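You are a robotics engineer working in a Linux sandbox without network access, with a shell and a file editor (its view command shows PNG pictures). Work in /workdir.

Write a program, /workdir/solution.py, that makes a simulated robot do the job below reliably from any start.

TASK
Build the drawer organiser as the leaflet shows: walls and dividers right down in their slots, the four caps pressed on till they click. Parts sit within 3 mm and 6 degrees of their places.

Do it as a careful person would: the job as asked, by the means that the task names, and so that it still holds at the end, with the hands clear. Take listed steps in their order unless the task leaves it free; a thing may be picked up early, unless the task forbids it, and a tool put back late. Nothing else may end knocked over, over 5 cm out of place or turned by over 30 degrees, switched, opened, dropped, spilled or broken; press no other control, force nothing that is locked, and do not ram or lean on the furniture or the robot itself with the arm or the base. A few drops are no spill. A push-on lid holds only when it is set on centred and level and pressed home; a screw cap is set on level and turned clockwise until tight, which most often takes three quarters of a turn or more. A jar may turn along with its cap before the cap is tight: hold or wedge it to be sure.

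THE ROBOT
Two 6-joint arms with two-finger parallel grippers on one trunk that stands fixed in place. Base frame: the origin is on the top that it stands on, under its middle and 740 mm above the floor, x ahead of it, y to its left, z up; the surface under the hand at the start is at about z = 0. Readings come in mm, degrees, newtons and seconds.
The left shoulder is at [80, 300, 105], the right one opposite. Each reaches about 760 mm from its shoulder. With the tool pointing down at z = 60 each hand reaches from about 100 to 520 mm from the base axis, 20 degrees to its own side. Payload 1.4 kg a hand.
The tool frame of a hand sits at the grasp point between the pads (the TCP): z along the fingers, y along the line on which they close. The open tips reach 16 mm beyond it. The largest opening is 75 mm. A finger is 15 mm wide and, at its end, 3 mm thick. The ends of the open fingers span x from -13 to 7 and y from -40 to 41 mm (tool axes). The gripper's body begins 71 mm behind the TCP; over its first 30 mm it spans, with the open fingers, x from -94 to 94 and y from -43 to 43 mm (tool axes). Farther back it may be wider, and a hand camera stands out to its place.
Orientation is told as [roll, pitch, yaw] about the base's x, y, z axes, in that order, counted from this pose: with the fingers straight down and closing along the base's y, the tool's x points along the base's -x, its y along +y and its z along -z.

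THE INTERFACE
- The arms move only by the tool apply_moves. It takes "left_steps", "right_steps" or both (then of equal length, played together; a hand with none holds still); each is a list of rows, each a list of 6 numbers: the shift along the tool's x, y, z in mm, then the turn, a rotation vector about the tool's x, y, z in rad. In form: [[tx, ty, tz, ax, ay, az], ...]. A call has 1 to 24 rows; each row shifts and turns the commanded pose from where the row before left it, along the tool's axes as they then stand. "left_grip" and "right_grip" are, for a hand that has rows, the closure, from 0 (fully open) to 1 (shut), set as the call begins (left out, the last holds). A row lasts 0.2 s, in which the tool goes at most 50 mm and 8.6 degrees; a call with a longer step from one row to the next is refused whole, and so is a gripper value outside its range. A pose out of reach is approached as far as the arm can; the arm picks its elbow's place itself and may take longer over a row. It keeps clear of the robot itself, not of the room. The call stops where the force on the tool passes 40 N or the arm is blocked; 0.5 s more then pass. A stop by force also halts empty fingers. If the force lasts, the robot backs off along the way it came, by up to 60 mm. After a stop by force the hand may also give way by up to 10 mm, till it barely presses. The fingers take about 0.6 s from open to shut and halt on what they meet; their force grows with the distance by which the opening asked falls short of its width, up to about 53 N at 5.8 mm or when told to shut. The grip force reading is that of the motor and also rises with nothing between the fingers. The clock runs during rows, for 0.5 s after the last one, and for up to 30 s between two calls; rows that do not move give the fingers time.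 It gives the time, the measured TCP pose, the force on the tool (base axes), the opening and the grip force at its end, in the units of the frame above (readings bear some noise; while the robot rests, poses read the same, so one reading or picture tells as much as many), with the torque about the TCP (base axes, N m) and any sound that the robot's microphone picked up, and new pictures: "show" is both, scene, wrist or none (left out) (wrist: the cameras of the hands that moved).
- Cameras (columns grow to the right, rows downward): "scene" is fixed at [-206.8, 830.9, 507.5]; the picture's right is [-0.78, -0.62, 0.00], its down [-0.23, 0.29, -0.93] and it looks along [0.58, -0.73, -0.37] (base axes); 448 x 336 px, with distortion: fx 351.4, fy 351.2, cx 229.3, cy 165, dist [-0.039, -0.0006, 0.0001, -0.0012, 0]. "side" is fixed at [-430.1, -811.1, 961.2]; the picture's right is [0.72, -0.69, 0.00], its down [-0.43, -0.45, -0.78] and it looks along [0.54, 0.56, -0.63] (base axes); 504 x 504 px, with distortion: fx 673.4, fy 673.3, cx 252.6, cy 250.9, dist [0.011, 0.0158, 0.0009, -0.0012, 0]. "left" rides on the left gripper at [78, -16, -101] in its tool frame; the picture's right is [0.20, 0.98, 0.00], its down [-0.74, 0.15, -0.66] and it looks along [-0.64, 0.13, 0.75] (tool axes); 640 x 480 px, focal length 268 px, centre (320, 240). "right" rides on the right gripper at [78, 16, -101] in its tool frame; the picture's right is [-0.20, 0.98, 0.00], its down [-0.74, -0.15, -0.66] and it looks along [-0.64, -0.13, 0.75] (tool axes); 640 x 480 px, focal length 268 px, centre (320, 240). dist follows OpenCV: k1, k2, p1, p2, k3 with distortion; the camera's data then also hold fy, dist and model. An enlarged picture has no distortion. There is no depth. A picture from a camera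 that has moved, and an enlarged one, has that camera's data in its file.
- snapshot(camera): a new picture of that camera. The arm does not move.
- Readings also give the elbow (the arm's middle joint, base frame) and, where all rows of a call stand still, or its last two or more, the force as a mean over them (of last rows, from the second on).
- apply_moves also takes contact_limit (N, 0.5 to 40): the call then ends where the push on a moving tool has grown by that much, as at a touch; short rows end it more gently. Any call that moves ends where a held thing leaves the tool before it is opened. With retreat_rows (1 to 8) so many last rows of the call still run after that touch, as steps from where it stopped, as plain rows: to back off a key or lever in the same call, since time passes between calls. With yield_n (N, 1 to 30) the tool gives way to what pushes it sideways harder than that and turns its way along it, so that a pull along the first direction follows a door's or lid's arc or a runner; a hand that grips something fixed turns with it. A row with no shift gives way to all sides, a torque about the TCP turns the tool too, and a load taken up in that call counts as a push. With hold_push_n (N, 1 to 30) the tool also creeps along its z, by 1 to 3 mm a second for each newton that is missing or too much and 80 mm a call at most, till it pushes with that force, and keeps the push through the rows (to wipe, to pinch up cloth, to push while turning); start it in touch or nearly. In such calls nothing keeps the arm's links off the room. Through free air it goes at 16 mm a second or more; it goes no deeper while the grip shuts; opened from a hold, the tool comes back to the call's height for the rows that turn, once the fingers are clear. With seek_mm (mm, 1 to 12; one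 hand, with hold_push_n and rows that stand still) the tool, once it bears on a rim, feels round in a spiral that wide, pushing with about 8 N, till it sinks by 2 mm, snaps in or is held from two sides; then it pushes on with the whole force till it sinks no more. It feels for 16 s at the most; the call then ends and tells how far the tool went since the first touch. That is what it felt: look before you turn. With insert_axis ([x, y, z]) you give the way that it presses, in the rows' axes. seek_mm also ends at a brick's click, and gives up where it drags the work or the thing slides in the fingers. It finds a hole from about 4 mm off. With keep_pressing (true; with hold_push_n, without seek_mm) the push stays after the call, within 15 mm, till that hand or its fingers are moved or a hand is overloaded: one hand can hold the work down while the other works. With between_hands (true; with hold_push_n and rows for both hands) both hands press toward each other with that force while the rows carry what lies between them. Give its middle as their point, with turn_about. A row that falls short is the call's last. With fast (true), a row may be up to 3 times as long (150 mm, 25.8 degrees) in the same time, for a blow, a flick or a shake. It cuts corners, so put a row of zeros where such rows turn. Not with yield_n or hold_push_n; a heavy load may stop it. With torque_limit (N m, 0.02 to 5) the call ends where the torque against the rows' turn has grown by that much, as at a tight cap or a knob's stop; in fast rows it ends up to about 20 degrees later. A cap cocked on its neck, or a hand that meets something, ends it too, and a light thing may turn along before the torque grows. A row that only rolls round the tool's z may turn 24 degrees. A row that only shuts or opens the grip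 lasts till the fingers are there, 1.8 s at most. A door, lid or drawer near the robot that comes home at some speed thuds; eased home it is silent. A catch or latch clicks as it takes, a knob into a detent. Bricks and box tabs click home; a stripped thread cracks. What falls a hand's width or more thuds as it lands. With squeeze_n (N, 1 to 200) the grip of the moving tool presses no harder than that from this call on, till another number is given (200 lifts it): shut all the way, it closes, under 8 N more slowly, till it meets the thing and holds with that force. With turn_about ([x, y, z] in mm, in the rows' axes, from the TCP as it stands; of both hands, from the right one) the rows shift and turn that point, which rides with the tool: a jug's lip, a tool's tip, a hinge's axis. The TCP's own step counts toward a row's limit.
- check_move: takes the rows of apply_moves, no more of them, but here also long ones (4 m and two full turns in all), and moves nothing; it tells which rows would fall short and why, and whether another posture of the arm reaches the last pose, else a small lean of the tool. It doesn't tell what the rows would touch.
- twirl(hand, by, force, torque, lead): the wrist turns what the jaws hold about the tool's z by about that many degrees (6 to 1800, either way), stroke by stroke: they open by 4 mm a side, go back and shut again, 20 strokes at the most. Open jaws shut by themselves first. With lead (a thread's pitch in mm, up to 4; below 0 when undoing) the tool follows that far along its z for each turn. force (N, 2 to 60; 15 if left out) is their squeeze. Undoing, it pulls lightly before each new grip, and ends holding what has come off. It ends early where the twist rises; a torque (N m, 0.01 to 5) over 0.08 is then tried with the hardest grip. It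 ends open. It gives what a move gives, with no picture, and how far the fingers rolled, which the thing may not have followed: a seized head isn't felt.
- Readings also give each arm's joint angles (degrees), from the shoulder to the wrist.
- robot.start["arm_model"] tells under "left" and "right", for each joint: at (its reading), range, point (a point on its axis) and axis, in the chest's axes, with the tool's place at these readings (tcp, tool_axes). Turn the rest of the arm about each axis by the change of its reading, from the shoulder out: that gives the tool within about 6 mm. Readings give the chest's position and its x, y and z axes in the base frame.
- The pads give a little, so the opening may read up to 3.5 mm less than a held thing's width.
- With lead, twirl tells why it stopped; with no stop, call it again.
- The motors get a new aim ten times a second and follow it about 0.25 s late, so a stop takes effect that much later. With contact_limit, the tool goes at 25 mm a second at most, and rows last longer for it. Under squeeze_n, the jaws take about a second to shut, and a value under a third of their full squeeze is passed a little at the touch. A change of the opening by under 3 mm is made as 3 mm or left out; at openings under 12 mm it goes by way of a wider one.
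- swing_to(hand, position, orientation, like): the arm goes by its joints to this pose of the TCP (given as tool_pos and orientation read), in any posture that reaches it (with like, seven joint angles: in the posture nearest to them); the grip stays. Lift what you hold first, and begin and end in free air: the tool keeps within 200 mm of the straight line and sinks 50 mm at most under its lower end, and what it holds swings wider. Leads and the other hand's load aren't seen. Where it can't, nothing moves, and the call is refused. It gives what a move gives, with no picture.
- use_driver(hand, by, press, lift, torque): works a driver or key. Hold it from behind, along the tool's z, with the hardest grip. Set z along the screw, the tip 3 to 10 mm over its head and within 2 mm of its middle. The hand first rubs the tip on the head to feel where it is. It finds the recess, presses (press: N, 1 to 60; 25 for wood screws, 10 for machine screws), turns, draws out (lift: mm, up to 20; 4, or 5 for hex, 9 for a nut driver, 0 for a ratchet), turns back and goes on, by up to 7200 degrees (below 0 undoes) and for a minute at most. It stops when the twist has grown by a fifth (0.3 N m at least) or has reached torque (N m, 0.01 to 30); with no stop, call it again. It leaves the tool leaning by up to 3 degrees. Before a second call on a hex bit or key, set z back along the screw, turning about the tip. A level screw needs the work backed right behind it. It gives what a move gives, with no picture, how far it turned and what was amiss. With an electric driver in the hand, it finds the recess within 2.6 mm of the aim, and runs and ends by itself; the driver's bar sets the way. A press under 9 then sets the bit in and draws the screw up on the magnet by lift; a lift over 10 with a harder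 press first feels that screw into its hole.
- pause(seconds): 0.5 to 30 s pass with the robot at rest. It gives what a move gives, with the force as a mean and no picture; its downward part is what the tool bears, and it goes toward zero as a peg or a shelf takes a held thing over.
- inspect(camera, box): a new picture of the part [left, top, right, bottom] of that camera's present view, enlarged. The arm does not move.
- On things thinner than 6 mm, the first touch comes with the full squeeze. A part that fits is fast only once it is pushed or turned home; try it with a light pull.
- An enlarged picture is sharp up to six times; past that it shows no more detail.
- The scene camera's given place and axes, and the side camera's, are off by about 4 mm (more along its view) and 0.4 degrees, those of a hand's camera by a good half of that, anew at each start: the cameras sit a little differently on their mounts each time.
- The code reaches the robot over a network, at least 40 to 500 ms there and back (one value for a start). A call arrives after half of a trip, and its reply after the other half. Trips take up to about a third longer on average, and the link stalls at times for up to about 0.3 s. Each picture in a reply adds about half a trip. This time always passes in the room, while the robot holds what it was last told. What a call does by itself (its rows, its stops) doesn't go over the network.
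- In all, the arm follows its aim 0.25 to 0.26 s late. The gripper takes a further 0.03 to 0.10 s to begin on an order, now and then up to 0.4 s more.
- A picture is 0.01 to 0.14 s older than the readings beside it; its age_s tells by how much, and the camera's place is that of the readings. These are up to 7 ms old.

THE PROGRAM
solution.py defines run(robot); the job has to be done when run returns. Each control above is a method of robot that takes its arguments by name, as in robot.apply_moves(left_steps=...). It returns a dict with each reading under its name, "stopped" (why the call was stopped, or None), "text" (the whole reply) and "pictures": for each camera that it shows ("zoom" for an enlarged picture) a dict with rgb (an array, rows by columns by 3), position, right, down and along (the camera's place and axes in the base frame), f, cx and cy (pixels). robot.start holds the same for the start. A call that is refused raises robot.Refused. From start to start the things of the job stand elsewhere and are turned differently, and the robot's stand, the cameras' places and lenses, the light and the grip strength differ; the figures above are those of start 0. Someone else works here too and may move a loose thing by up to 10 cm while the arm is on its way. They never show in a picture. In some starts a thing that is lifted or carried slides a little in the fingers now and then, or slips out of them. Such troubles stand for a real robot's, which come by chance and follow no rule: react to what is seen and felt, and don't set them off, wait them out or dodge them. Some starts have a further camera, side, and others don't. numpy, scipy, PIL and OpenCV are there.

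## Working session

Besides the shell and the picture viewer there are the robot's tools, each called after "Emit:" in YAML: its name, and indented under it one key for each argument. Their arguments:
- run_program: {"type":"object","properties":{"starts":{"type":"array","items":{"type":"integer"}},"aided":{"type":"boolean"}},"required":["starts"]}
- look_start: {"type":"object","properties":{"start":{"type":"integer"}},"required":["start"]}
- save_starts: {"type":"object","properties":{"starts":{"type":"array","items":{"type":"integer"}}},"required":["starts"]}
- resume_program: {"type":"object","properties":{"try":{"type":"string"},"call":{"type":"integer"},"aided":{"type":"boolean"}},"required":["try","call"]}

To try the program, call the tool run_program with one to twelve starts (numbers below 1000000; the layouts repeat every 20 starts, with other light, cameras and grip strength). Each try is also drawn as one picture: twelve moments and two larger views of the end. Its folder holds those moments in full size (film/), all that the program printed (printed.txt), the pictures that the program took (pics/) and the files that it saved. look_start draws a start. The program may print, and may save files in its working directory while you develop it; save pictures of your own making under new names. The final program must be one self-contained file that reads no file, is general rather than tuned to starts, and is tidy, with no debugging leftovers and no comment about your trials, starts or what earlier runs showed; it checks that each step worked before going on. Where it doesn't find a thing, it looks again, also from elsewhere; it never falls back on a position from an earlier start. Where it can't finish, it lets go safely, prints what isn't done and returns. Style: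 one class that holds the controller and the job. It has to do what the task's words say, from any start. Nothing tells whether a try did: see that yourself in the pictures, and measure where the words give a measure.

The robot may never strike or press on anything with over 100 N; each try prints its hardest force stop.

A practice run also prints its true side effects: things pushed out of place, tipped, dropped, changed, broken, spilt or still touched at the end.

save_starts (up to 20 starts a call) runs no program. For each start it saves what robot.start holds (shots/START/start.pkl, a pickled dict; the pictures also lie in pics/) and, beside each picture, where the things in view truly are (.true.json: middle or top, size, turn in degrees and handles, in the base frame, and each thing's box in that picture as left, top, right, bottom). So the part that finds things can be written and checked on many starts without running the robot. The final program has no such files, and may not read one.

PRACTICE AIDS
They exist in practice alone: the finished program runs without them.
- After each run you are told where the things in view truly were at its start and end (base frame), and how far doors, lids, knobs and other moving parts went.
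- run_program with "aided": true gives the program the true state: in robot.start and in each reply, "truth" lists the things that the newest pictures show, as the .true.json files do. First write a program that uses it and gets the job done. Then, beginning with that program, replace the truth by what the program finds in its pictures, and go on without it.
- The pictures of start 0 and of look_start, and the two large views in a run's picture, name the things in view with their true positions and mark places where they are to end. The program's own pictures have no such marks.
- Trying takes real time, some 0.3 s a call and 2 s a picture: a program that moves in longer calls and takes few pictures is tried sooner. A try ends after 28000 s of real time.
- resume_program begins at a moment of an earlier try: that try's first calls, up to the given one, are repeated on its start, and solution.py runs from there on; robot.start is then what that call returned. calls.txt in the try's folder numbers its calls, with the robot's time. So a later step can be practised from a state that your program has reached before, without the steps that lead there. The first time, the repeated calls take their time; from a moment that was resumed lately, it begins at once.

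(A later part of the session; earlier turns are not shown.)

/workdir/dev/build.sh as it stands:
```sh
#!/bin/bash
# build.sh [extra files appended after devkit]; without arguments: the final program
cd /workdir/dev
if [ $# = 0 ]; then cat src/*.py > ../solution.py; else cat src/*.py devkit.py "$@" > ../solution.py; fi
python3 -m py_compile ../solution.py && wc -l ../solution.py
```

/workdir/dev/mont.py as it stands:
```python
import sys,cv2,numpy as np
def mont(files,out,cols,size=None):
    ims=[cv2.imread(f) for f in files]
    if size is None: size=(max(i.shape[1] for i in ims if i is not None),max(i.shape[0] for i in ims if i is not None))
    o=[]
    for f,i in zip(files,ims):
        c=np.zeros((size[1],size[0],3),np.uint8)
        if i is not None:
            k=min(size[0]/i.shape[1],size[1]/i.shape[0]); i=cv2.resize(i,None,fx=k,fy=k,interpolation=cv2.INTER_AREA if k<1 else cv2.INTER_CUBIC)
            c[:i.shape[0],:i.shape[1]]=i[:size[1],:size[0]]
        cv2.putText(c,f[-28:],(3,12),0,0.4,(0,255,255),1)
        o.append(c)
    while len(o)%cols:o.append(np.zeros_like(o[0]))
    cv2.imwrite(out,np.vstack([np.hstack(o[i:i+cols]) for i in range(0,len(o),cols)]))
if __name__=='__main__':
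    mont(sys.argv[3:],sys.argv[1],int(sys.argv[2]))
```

Emit:
run_program:
  starts: [7,13]
  aided: true

```text
start 7: the program crashed; ended at 99 s after 48 calls; force stops 0; side effects: none; picture: runs/010_start7/film.png
truly, at the start (base frame, mm): organiser bottom middle [440.0, 56.0, 6.0], turned 89.0 degrees; corner post middle [405.0, 448.0, 41.0], turned -90.0 degrees; corner post middle [405.0, 386.0, 41.0], turned -90.0 degrees; corner post middle [405.0, 324.0, 41.0], turned -90.0 degrees; corner post middle [405.0, 262.0, 41.0], turned -90.0 degrees; long organiser wall middle [248.0, 355.0, 37.0], turned -90.0 degrees; short organiser wall middle [333.0, -158.0, 37.0], turned 12.0 degrees; long organiser wall middle [294.0, 355.0, 37.0], turned -90.0 degrees; short organiser wall middle [343.0, -205.0, 37.0], turned 12.0 degrees; long divider middle [340.0, 355.0, 37.0], turned -90.0 degrees; cross divider middle [352.0, -252.0, 37.0], turned 12.0 degrees; cross divider middle [362.0, -299.0, 37.0], turned 12.0 degrees; cross divider middle [372.0, -346.0, 37.0], turned 12.0 degrees; post cap middle [451.0, 465.0, 18.0], turned 60.0 degrees; post cap middle [500.0, 370.0, 18.0], turned -62.0 degrees; post cap middle [470.0, 324.0, 19.0], turned -90.0 degrees
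truly, at the end (base frame, mm): organiser bottom middle [440.0, 56.0, 6.0], turned 89.0 degrees; corner post middle [405.0, 448.0, 41.0], turned -90.0 degrees; corner post middle [405.0, 386.0, 41.0], turned -90.0 degrees; corner post middle [354.0, 181.0, 35.0], turned -91.0 degrees; corner post middle [405.0, 262.0, 41.0], turned -90.0 degrees; long organiser wall middle [248.0, 355.0, 37.0], turned -90.0 degrees; short organiser wall middle [333.0, -158.0, 37.0], turned 12.0 degrees; long organiser wall middle [294.0, 355.0, 37.0], turned -90.0 degrees; short organiser wall middle [343.0, -205.0, 37.0], turned 12.0 degrees; long divider middle [340.0, 355.0, 37.0], turned -90.0 degrees; cross divider middle [352.0, -252.0, 37.0], turned 12.0 degrees; cross divider middle [362.0, -299.0, 37.0], turned 12.0 degrees; cross divider middle [372.0, -346.0, 37.0], turned 12.0 degrees; post cap middle [451.0, 465.0, 18.0], turned 60.0 degrees; post cap middle [500.0, 370.0, 18.0], turned -63.0 degrees; post cap middle [470.0, 324.0, 19.0], turned -90.0 degrees
left True 0.94; left True 0.97; left True 0.98; left True 0.93; left True 0.82; right True 0.96; right True 0.95; right True 0.95; right True 0.93; right True 0.94; checkpoint begin 23
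take post left q 0.94 [-0.13 -0.28  0.41 -0.05  0.03 -0.19] tool [396.89 320.39  39.    -0.    -0.   -90.39]
  width 23.2 moved [ 0.1  -0.1   0.99  0.1   0.    0.  ]
  hold q 0.47 n 42 [ 0.83  0.03 -0.94 -0.54  0.24  0.15] off square [ 0.04 -0.54  0.15]
  cal True q 0.87 n 187 [-0.48 -0.1  -1.66  0.    0.05  0.01] [430.2   52.23 -91.4 ]
  hold q 0.49 n 44 [-0.04 -0.04 -0.01 -0.05 -0.03  0.02] off square [-0.04 -0.05  0.02]
  at 13 [-0.77 -1.86 11.79 -0.35  0.32  0.06]
  at 8 [ 0.27  0.1   8.73  0.05  0.1  -0.01] [1.6, -0.8, 1.0]
  at 3 [ 0.15  0.04  4.44  0.05  0.1  -0.01] [0.4, 0.4, 0.0]
  at -3 [ 0.04  0.25  1.94  0.05  0.1  -0.02] [0.5, -0.9, 4.6]
  after q 0.89 [-0.38 -0.27  1.03 -0.02  0.12 -0.15]
checkpoint post0 48
Traceback (most recent call last):
  File "solution.py", line 974, in run
    take(b,h,part,g); put_post(b,h,part,S); checkpoint(b,f'post{n}')
    ~~~~^^^^^^^^^^^^
  File "solution.py", line 945, in take
    assert b.travel(h,b.joints_for(h,shift(z=35)@part.pose@g),opening=w+20)
           ~~~~~~~~^^^^^^^^^^^^^^^^^^^^^^^^^^^^^^^^^^^^^^^^^^^^^^^^^^^^^^^^
AssertionError

start 13: the program crashed; ended at 108 s after 46 calls; force stops 0; side effects: none; picture: runs/010_start13/film.png
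truly, at the start (base frame, mm): organiser bottom middle [400.0, 18.0, 6.0], turned 10.0 degrees; corner post middle [361.0, 406.0, 41.0], turned -95.0 degrees; corner post middle [355.0, 344.0, 41.0], turned -95.0 degrees; corner post middle [350.0, 282.0, 41.0], turned -95.0 degrees; corner post middle [368.0, 231.0, 41.0], turned -120.0 degrees; long organiser wall middle [196.0, 327.0, 37.0], turned -95.0 degrees; short organiser wall middle [293.0, -213.0, 37.0], turned 0.0 degrees; long organiser wall middle [242.0, 323.0, 37.0], turned -95.0 degrees; short organiser wall middle [294.0, -261.0, 37.0], turned 0.0 degrees; long divider middle [288.0, 319.0, 37.0], turned -95.0 degrees; cross divider middle [294.0, -309.0, 37.0], turned 0.0 degrees; cross divider middle [294.0, -357.0, 37.0], turned 0.0 degrees; cross divider middle [294.0, -405.0, 37.0], turned 0.0 degrees; post cap middle [401.0, 404.0, 18.0], turned 66.0 degrees; post cap middle [420.0, 338.0, 19.0], turned -95.0 degrees; post cap middle [414.0, 277.0, 19.0], turned -95.0 degrees
truly, at the end (base frame, mm): organiser bottom middle [400.0, 18.0, 6.0], turned 10.0 degrees; corner post middle [361.0, 406.0, 41.0], turned -95.0 degrees; corner post middle [276.0, 136.0, 12.0], turned 5.0 degrees; corner post middle [350.0, 282.0, 41.0], turned -95.0 degrees; corner post middle [368.0, 231.0, 41.0], turned -120.0 degrees; long organiser wall middle [196.0, 327.0, 37.0], turned -95.0 degrees; short organiser wall middle [293.0, -213.0, 37.0], turned 0.0 degrees; long organiser wall middle [242.0, 323.0, 37.0], turned -95.0 degrees; short organiser wall middle [294.0, -261.0, 37.0], turned 0.0 degrees; long divider middle [288.0, 319.0, 37.0], turned -95.0 degrees; cross divider middle [294.0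, -309.0, 37.0], turned 0.0 degrees; cross divider middle [294.0, -357.0, 37.0], turned 0.0 degrees; cross divider middle [294.0, -405.0, 37.0], turned 0.0 degrees; post cap middle [401.0, 404.0, 18.0], turned 66.0 degrees; post cap middle [420.0, 338.0, 19.0], turned -95.0 degrees; post cap middle [415.0, 277.0, 19.0], turned -95.0 degrees
left True 0.96; left True 0.97; left True 0.97; left True 0.96; left True 0.80; right True 0.96; right True 0.94; right True 0.95; right True 0.92; right True 0.92; checkpoint begin 25
take post left q 0.93 [ 1.82  0.   -0.25 -0.27  0.14  0.04] tool [360.43 339.35  39.    -0.    -0.   -96.51]
  width 23.4 moved [ 0.64 -0.78  1.24  0.3   0.19 -0.07]
  hold q 0.64 n 48 [ 0.75 -0.07 -0.11 -0.02  0.   -0.12] off square [-0.07 -0.02 -0.12]
  cal True q 0.84 n 183 [ 0.5  -2.27 -1.6  -0.19  0.21  0.09] [397.45  11.69   8.39]
  hold q 0.72 n 47 [-0.03 -0.    0.62  0.05  0.52  0.04] off square [-0.07  0.02 -0.08]
  at 13 [ 0.19 -0.21 13.78 -0.25 -0.07  0.14]
  at 8 [ 0.62  0.28 10.93 -0.05 -0.27  0.13] [0.5, -0.6, 0.2]
  at 3 [ 1.16  0.51  9.74 -0.05 -0.27  0.19] [1.6, -0.5, 5.2]
  at -3 [ 1.39  0.33  9.63  0.06 -0.39  0.21] [1.6, -3.3, 7.6]
  after q 0.19 [ 0.27 -0.41  0.42  0.84 -0.07 -0.05]
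checkpoint post0 46
Traceback (most recent call last):
  File "solution.py", line 974, in run
    take(b,h,part,g); put_post(b,h,part,S); checkpoint(b,f'post{n}')
    ~~~~^^^^^^^^^^^^
  File "solution.py", line 945, in take
    assert b.travel(h,b.joints_for(h,shift(z=35)@part.pose@g),opening=w+20)
           ~~~~~~~~^^^^^^^^^^^^^^^^^^^^^^^^^^^^^^^^^^^^^^^^^^^^^^^^^^^^^^^^
AssertionError
```

```bash
cd /workdir
ls runs/010_start7 runs/010_start13; python3 dev/mont.py dev/m.png 5 runs/010_start7/o*.jpg runs/010_start13/o*.jpg; python3 -c "
import cv2;i=cv2.imread('dev/m.png');cv2.imwrite('dev/m.png',cv2.resize(i,None,fx=.62,fy=.62,interpolation=cv2.INTER_AREA))"
```

```text
runs/010_start13:
calls.txt
ck_begin.pkl
ck_post0.pkl
film
film.png
o0028_take.jpg
o0034_hold.jpg
o0036_hover.jpg
o0037_hold.jpg
o0046_after.jpg
pics
printed.txt
solution.py

runs/010_start7:
calls.txt
ck_begin.pkl
ck_post0.pkl
film
film.png
o0027_take.jpg
o0032_hold.jpg
o0034_hover.jpg
o0035_hold.jpg
o0048_after.jpg
pics
printed.txt
solution.py
```

View /workdir/dev/m.png

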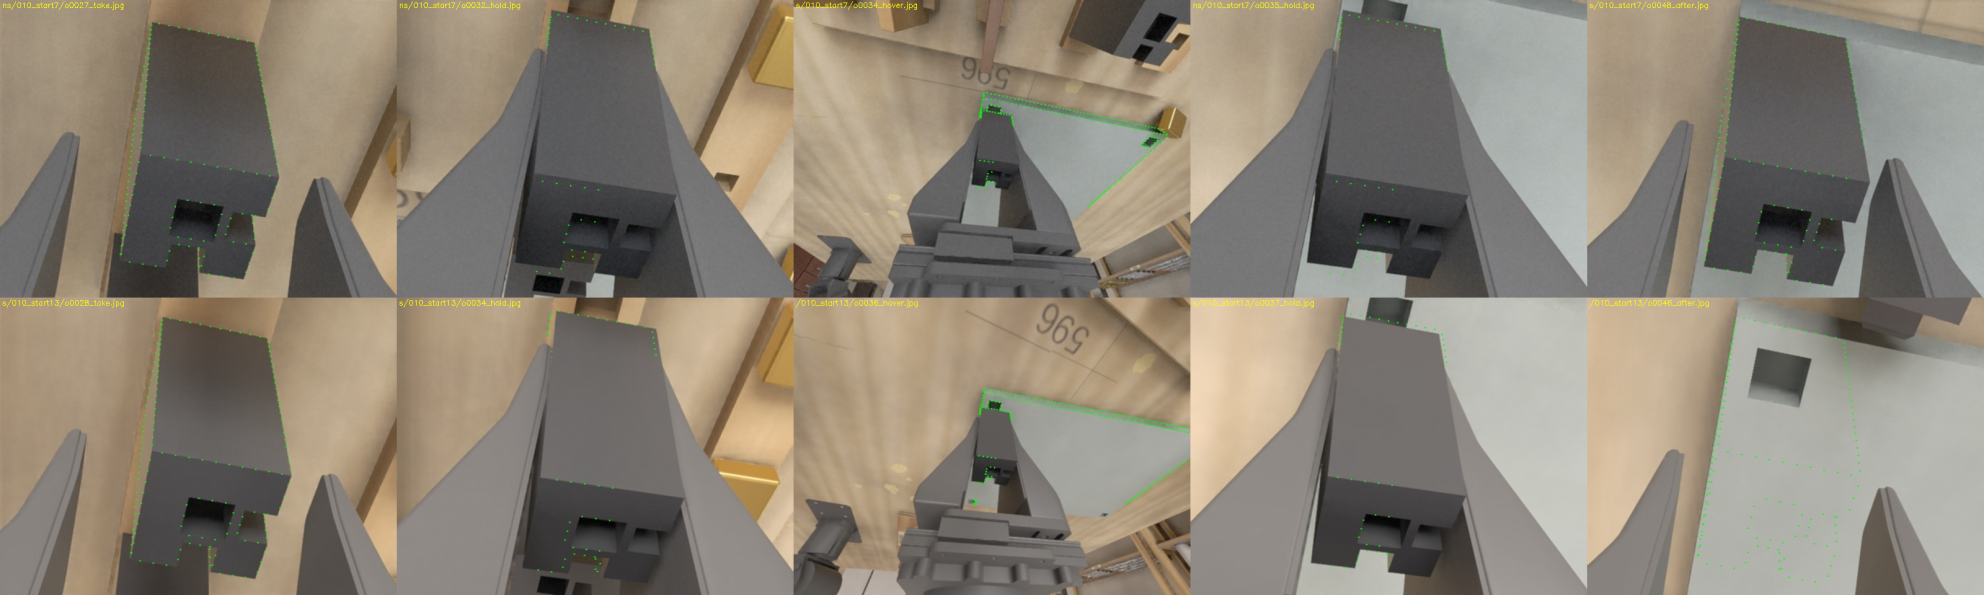

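```bash
cd /workdir; ls; ls dev dev/src; wc -l dev/src/*.py dev/*.py; cat dev/build.sh
```

```text
__pycache__
dev
pics
runs
shots
solution.py
start0
dev:
base0.py
build.sh
cal1.pkl
cal1.py
cal2.py
cal3.pkl
cal3.py
cal4.py
dbg.py
devkit.py
ex1.py
ex1run.py
kin.py
m.png
m2.png
mont.py
off.py
plot.py
src
summ.py
t.py
vis.py

dev/src:
a_geometry.py
b_shapes.py
c_vision.py
d_grasps.py
e_state.py
f_motion.py
  151 dev/src/a_geometry.py
  148 dev/src/b_shapes.py
  189 dev/src/c_vision.py
   77 dev/src/d_grasps.py
  145 dev/src/e_state.py
  166 dev/src/f_motion.py
   30 dev/base0.py
   21 dev/cal1.py
   41 dev/cal2.py
   19 dev/cal3.py
   50 dev/cal4.py
   20 dev/dbg.py
   27 dev/devkit.py
   65 dev/ex1.py
    6 dev/ex1run.py
   67 dev/kin.py
   16 dev/mont.py
   45 dev/off.py
   15 dev/plot.py
    7 dev/summ.py
   24 dev/t.py
  115 dev/vis.py
 1444 total
#!/bin/bash
# build.sh [extra files appended after devkit]; without arguments: the final program
cd /workdir/dev
if [ $# = 0 ]; then cat src/*.py > ../solution.py; else cat src/*.py devkit.py "$@" > ../solution.py; fi
python3 -m py_compile ../solution.py && wc -l ../solution.py
```

```bash
cd /workdir/dev/src; cat a_geometry.py b_shapes.py
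```

```text
"""Builds the drawer organiser with two soft arms and their hand cameras.

Lengths are in mm and poses are 4 x 4 matrices; joint angles are in degrees, twists in radians.
The world frame is the base frame with the table top at z = 0.
"""
from itertools import product
from types import SimpleNamespace as Record

import cv2
import numpy as np
from scipy.linalg import block_diag
from scipy.spatial.transform import Rotation

RAD = np.pi / 180
EYE = np.eye(4)


# ---------------------------------------------------------------------------------------------
# Poses (all of these also take stacks)

def pose(rotation=np.eye(3), position=(0, 0, 0)):
    rotation, position = np.asarray(rotation), np.asarray(position)
    out = np.zeros(np.broadcast_shapes(rotation.shape[:-2], position.shape[:-1]) + (4, 4))
    out[..., :3, :3], out[..., :3, 3], out[..., 3, 3] = rotation, position, 1
    return out


def shift(x=0, y=0, z=0):
    return pose(position=np.stack(np.broadcast_arrays(x, y, z), -1))


def turn(axis, degrees):
    angle = np.radians(degrees)
    i, j = {"x": (1, 2), "y": (2, 0), "z": (0, 1)}[axis]
    out = np.tile(EYE, np.shape(angle) + (1, 1))
    out[..., i, i] = out[..., j, j] = np.cos(angle)
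    out[..., j, i], out[..., i, j] = np.sin(angle), -np.sin(angle)
    return out


def inverse(T):
    back = np.swapaxes(T[..., :3, :3], -1, -2)
    return pose(back, -(back @ T[..., :3, 3:])[..., 0])


def carry(T, points):
    return points @ np.swapaxes(T[..., :3, :3], -1, -2) + T[..., None, :3, 3]


def twist(step, centre=np.zeros(3)):
    """The motion that turns by step[3:] about centre and shifts it by step[:3]."""
    step = np.asarray(step, float)
    rotation = Rotation.from_rotvec(step[..., 3:]).as_matrix()
    return pose(rotation, centre + step[..., :3] - (rotation @ centre[..., None])[..., 0])


def untwist(T, centre=np.zeros(3)):
    return np.concatenate([T[..., :3, :3] @ centre + T[..., :3, 3] - centre,
                           Rotation.from_matrix(T[..., :3, :3]).as_rotvec()], -1)


def screws(frame, centre):
    """Columns: the twists about centre for 1 mm along and 1 degree about each axis of frame."""
    axes = frame[:3, :3]
    return np.block([[axes, np.cross(axes.T, centre - frame[:3, 3]).T * RAD],
                     [0 * axes, axes * RAD]])


def angle_between(A, B):
    cosine = ((A[..., :3, :3] * B[..., :3, :3]).sum((-1, -2)) - 1) / 2
    return np.degrees(np.arccos(np.clip(cosine, -1, 1)))


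def norm(vectors):
    return np.sqrt((vectors * vectors).sum(-1))


# ---------------------------------------------------------------------------------------------
# The arm

SIDE = {"left": 1, "right": -1}
DOWN = turn("y", 180)
UPPER_ARM, FOREARM, WRIST, ELBOW_BEND = 264.0, 252.3, 74.0, 13.76
TCP = np.array([44.0, 0, 166.3])
JOINT_AXES = [2, 1, 1, 1, 0, 2]
JOINT_LOW = np.array([-140, -88, 2, -88, -88, -118])
JOINT_HIGH = np.array([140, 118, 175, 88, 88, 118])
STIFFNESS = np.array([80, 80, 80, 10, 10, 10]) * RAD  # N m per degree

# One arm's calibration: joint offsets, sag under the hand's weight, backlash, a local rest
# that fades as the joints travel, the camera's mount, and the arm's foot.
OFFSET, SAG, PLAY, LOCAL, MOUNT, FOOT = (slice(i, i + 6) for i in range(0, 36, 6))
ARM_DOUBT = np.array([1.2, .6, .8, 2.5, 2, 3, .01, .5, .4, 1.5, 2.2, .3,
                      .1, .03, .03, .04, .04, .08, .04, .04, .05, .08, .08, .08,
                      1.5, 1.5, 4, .25, .25, .25, 4, 4, 5, .7, .9, .01])
CAMERA = {hand: pose(Rotation.from_matrix([[.2029 * s, -.7386, -.6429], [.9792, .153 * s, .1332 * s],
                                           [0, -.6566, .7543]]).as_matrix(), (78, -16 * s, -101))
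          for hand, s in SIDE.items()}


def links(hand, joints):
    """The frames of the six joints and of the tool."""
    a, b, c, d, e, f = np.moveaxis(np.asarray(joints, float), -1, 0)
    frames = [shift(60, 300 * SIDE[hand], 105) @ turn("z", a)]
    for step in (shift(20) @ turn("y", b), shift(z=UPPER_ARM) @ turn("y", c - ELBOW_BEND),
                 shift(z=FOREARM) @ turn("y", d + ELBOW_BEND - 180),
                 shift(z=-WRIST) @ turn("x", e), turn("z", f), DOWN @ shift(*TCP)):
        frames.append(frames[-1] @ step)
    return frames


def solve_joints(hand, tool):
    """The joint angles that put the tool there; NaN beyond the arm's length."""
    wrist = tool[..., :3, 3] - tool[..., :3, :3] @ TCP - [60, 300 * SIDE[hand], 105]
    swing = np.arctan2(wrist[..., 1], wrist[..., 0])
    rest = turn("z", -swing / RAD) @ tool @ DOWN
    pitch = np.arctan2(rest[..., 0, 2], rest[..., 2, 2])
    lean = np.arcsin(np.clip(-rest[..., 1, 2], -1, 1))
    roll = np.arctan2(rest[..., 1, 0], rest[..., 1, 1])
    out = norm(wrist[..., :2]) - 20 + WRIST * np.sin(pitch)
    up = wrist[..., 2] + WRIST * np.cos(pitch)
    cosine = (out ** 2 + up ** 2 - UPPER_ARM ** 2 - FOREARM ** 2) / (2 * UPPER_ARM * FOREARM)
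    elbow = np.arccos(np.where(np.abs(cosine) < .97, cosine, np.nan))
    shoulder = np.arctan2(out, up) - np.arctan2(FOREARM * np.sin(elbow),
                                                UPPER_ARM + FOREARM * np.cos(elbow))
    joints = np.stack([swing, shoulder, elbow, pitch + np.pi - shoulder - elbow, lean, roll], -1)
    return joints / RAD + [0, 0, ELBOW_BEND, -ELBOW_BEND, 0, 0]


def joint_room(joints):
    return np.nan_to_num(np.minimum(joints - JOINT_LOW, JOINT_HIGH - joints).min(-1), nan=-99)


def jacobian(frames, centre):
    """Columns: the twists about centre for one degree of each joint."""
    return np.array([screws(frame, centre)[:, 3 + axis]
                     for frame, axis in zip(frames, JOINT_AXES)]).T


def weight_levers(hand, joints):
    """How far the hand's weight acts from each joint's axis, in metres."""
    frames = links(hand, joints)
    weight = (frames[-1] @ [-40, 0, -110, 1])[..., :3]
    return np.stack([np.cross(frame[..., :3, axis], frame[..., :3, 3] - weight)[..., 2]
                     for frame, axis in zip(frames, JOINT_AXES)], -1) / 1000


def tool_reading(reply, hand):
    rotation = Rotation.from_euler("xyz", reply[hand + "_orientation"], degrees=True)
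    return pose(rotation.as_matrix(), reply[hand + "_tool_pos"]) @ DOWN


# ---------------------------------------------------------------------------------------------
# Shapes: edges to match in pictures, and boxes that hide things and must not be hit

def square(half_x, half_y, z, x=0, y=0):
    return [(x + a * half_x, y + b * half_y, z) for a, b in ((1, 1), (-1, 1), (-1, -1), (1, -1))]


def loft(*loops):
    """The edges of closed loops and of the bars that join each loop to the next."""
    rims = [(loop[i - 1], loop[i]) for loop in loops for i in range(len(loop))]
    return rims + [bar for a, b in zip(loops, loops[1:]) for bar in zip(a, b)]


def make_shape(edges, boxes, spacing, solids=None):
    """solids are fewer boxes, for collisions."""
    points, directions = [], []
    for a, b in np.array(edges, float):
        length = norm(b - a)
        if length > 2.5:
            count = max(2, round(length / spacing))
            points.append(a + np.outer((np.arange(count) + .75) / (count + .5), b - a))
            directions.append(np.tile((b - a) / length, (count, 1)))
    boxes = np.array(boxes, float)
    low, high = boxes[:, 0].min(0), boxes[:, 1].max(0)
    return Record(edges=np.array(edges, float), points=np.vstack(points), boxes=boxes,
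                  directions=np.vstack(directions), middle=(low + high) / 2,
                  radius=norm(high - low) / 2, sight=None,
                  solids=boxes if solids is None else np.array(solids, float))


def bottom_shape():
    edges = loft(square(135, 100, 0), square(135, 100, 12))
    for x, y, _ in square(123, 88, 0):
        edges += loft(square(6.3, 6.3, 12, x, y)) * 2
    return make_shape(edges, [[(-135, -100, 0), (135, 100, 12)]], 4)


def post_shape():
    """Grooves face +x and +y; z = 0 is the shoulder over the peg."""
    g = 3.3
    outline = [(-12, -12), (12, -12), (12, -g), (6, -g), (6, g), (12, g),
               (12, 12), (g, 12), (g, 6), (-g, 6), (-g, 12), (-12, 12)]
    edges = (loft(*([(x, y, z) for x, y in outline] for z in (0, 55))) + loft(square(4.2, 4.2, 55))
             + loft(square(6, 6, 0), square(6, 6, -7.5), square(4.5, 4.5, -9)))
    return make_shape(edges, [[(-12, -12, 0), (12, -g, 55)], [(-12, -12, 0), (-g, 12, 55)],
                              [(g, g, 0), (12, 12, 55)], [(-6, -6, -7.5), (6, 6, 55)],
                              [(-4.5, -4.5, -9), (4.5, 4.5, 0)]], 2.5,
                      [[(-12, -12, 0), (12, 12, 55)], [(-6, -6, -9), (6, 6, 0)]])


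def cap_shape():
    edges = loft(square(12, 12, 0), square(12, 12, 9)) + loft(square(4, 4, 0), square(4, 4, -8))
    return make_shape(edges, [[(-12, -12, 0), (12, 12, 9)], [(-4, -4, -8), (4, 4, 1)]], 2)


def panel_shape(length, foot, top_notches=(), low_notches=()):
    """A 6 mm board along x; its lower half is foot long."""
    def notch(x, z, way):
        return [(x + a * way, z - b * way) for a, b in
                ((4.9, 0), (3.4, 1.5), (3.4, 27.5), (-3.4, 27.5), (-3.4, 1.5), (-4.9, 0))]

    def half(end, notches):
        stops = [-end, *(x + side for x in notches for side in (-3.4, 3.4)), end]
        return zip(stops[::2], stops[1::2])

    end = [(foot / 2 - 1.5, 0), (foot / 2, 1.5)]
    end += [(foot / 2, 27.5), (length / 2, 27.5)] * (length > foot) + [(length / 2, 55)]
    outline = ([p for x in low_notches for p in notch(x, 0, -1)] + end
               + [p for x in top_notches[::-1] for p in notch(x, 55, 1)]
               + [(-x, z) for x, z in end[::-1]])
    boxes = ([[(a, -3, 0), (b, 3, 28)] for a, b in half(foot / 2, low_notches)]
             + [[(a, -3, 27.5), (b, 3, 55)] for a, b in half(length / 2, top_notches)])
    return make_shape(loft(*([(x, y, z) for x, z in outline] for y in (-3, 3))), boxes, 4,
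                      [[(-length / 2, -3, 0), (length / 2, 3, 55)]])


def joined(pieces):
    """One shape from (shape, pose) pairs that are square to each other."""
    edges = np.vstack([carry(T, shape.edges) for shape, T in pieces])
    boxes = np.vstack([np.sort(carry(T, shape.boxes), 1) for shape, T in pieces])
    solids = np.vstack([np.sort(carry(T, shape.solids), 1) for shape, T in pieces])
    return make_shape(edges, boxes, 4, solids)


def block_shape(*boxes):
    edges = [edge for (a, b, c), (d, e, f) in boxes for edge in loft(
        *(square((d - a) / 2, (e - b) / 2, z, (a + d) / 2, (b + e) / 2) for z in (c, f)))]
    return make_shape(edges, boxes, 5)


def rack_shape(half_width, front, back, rows, holders, strips=()):
    """A board with pairs of holders for rows of panels, and strips for posts and caps."""
    return block_shape([(-half_width, front, 0), (half_width, back, 9)],
                       *([(x - 8, y + side - 3.5, 9), (x + 8, y + side + 3.5, 21)]
                         for x in (-holders, holders) for y in rows for side in (-7, 7)),
                       *([(-112, y - 13, 9), (112, y + 13, 18)] for y in strips))


def blocked(origins, targets, boxes):
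    """Whether one of the boxes lies between each origin and its target."""
    way = targets - origins
    scale = 1 / np.where(np.abs(way) < 1e-9, 1e-9, way)[..., None, :]
    a = (boxes[:, 0] + .1 - origins[..., None, :]) * scale
    b = (boxes[:, 1] - .1 - origins[..., None, :]) * scale
    enter, leave = np.minimum(a, b).max(-1), np.maximum(a, b).min(-1)
    return ((enter < leave) & (enter < 1) & (leave > 0)).any(-1)


def sphere_points(count):
    z = 1 - (2 * np.arange(count) + 1) / count
    angle = np.arange(count) * np.pi * (3 - 5 ** .5)
    return np.c_[np.sqrt(1 - z * z) * np.cos(angle), np.sqrt(1 - z * z) * np.sin(angle), z]


COMPASS = sphere_points(300)


def sight_table(shape):
    """A thinned set of the shape's edge points, and which of them show from each COMPASS way."""
    if shape.sight is None:
        pick = np.random.default_rng(0).permutation(len(shape.points))[:240]
        eyes = shape.middle + COMPASS * max(250, 2 * shape.radius)
        shows = ~blocked(eyes[:, None], shape.points[pick], shape.boxes)
        shape.sight = np.float32(shape.points[pick]), np.float32(shape.directions[pick]), shows
    return shape.sight


BAYS = (-70.2, -16, 45.8)
SHAPES = {"bottom": bottom_shape(), "post": post_shape(), "cap": cap_shape(),
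          "long wall": panel_shape(233, 233, BAYS), "short wall": panel_shape(163, 163, (0,)),
          "long divider": panel_shape(252, 239, BAYS),
          "cross divider": panel_shape(182, 169, (), (0,))}



# Each kind's places in the bottom's frame, and the turns that leave it as it is.
CORNERS = [shift(x, y, 12) @ turn("z", 180 + 90 * i) for i, (x, y, _) in enumerate(square(123, 88, 0))]
PLACES = {"post": CORNERS,
          "long wall": [shift(0, y, 12) for y in (-88, 88)],
          "short wall": [shift(x, 0, 12) @ turn("z", 90) for x in (-123, 123)],
          "long divider": [shift(0, 0, 12)],
          "cross divider": [shift(x, 0, 12) @ turn("z", 90) for x in BAYS],
          "cap": [shift(z=55) @ corner for corner in CORNERS]}
ALIKE = {kind: turn("z", np.arange(0, 360, step)) for kind, step in (
    ("post", 360), ("long wall", 360), ("short wall", 180), ("long divider", 360),
    ("cross divider", 180), ("cap", 90))}
STEPS = (("post",), ("long wall", "short wall"), ("long divider",), ("cross divider",), ("cap",))
```

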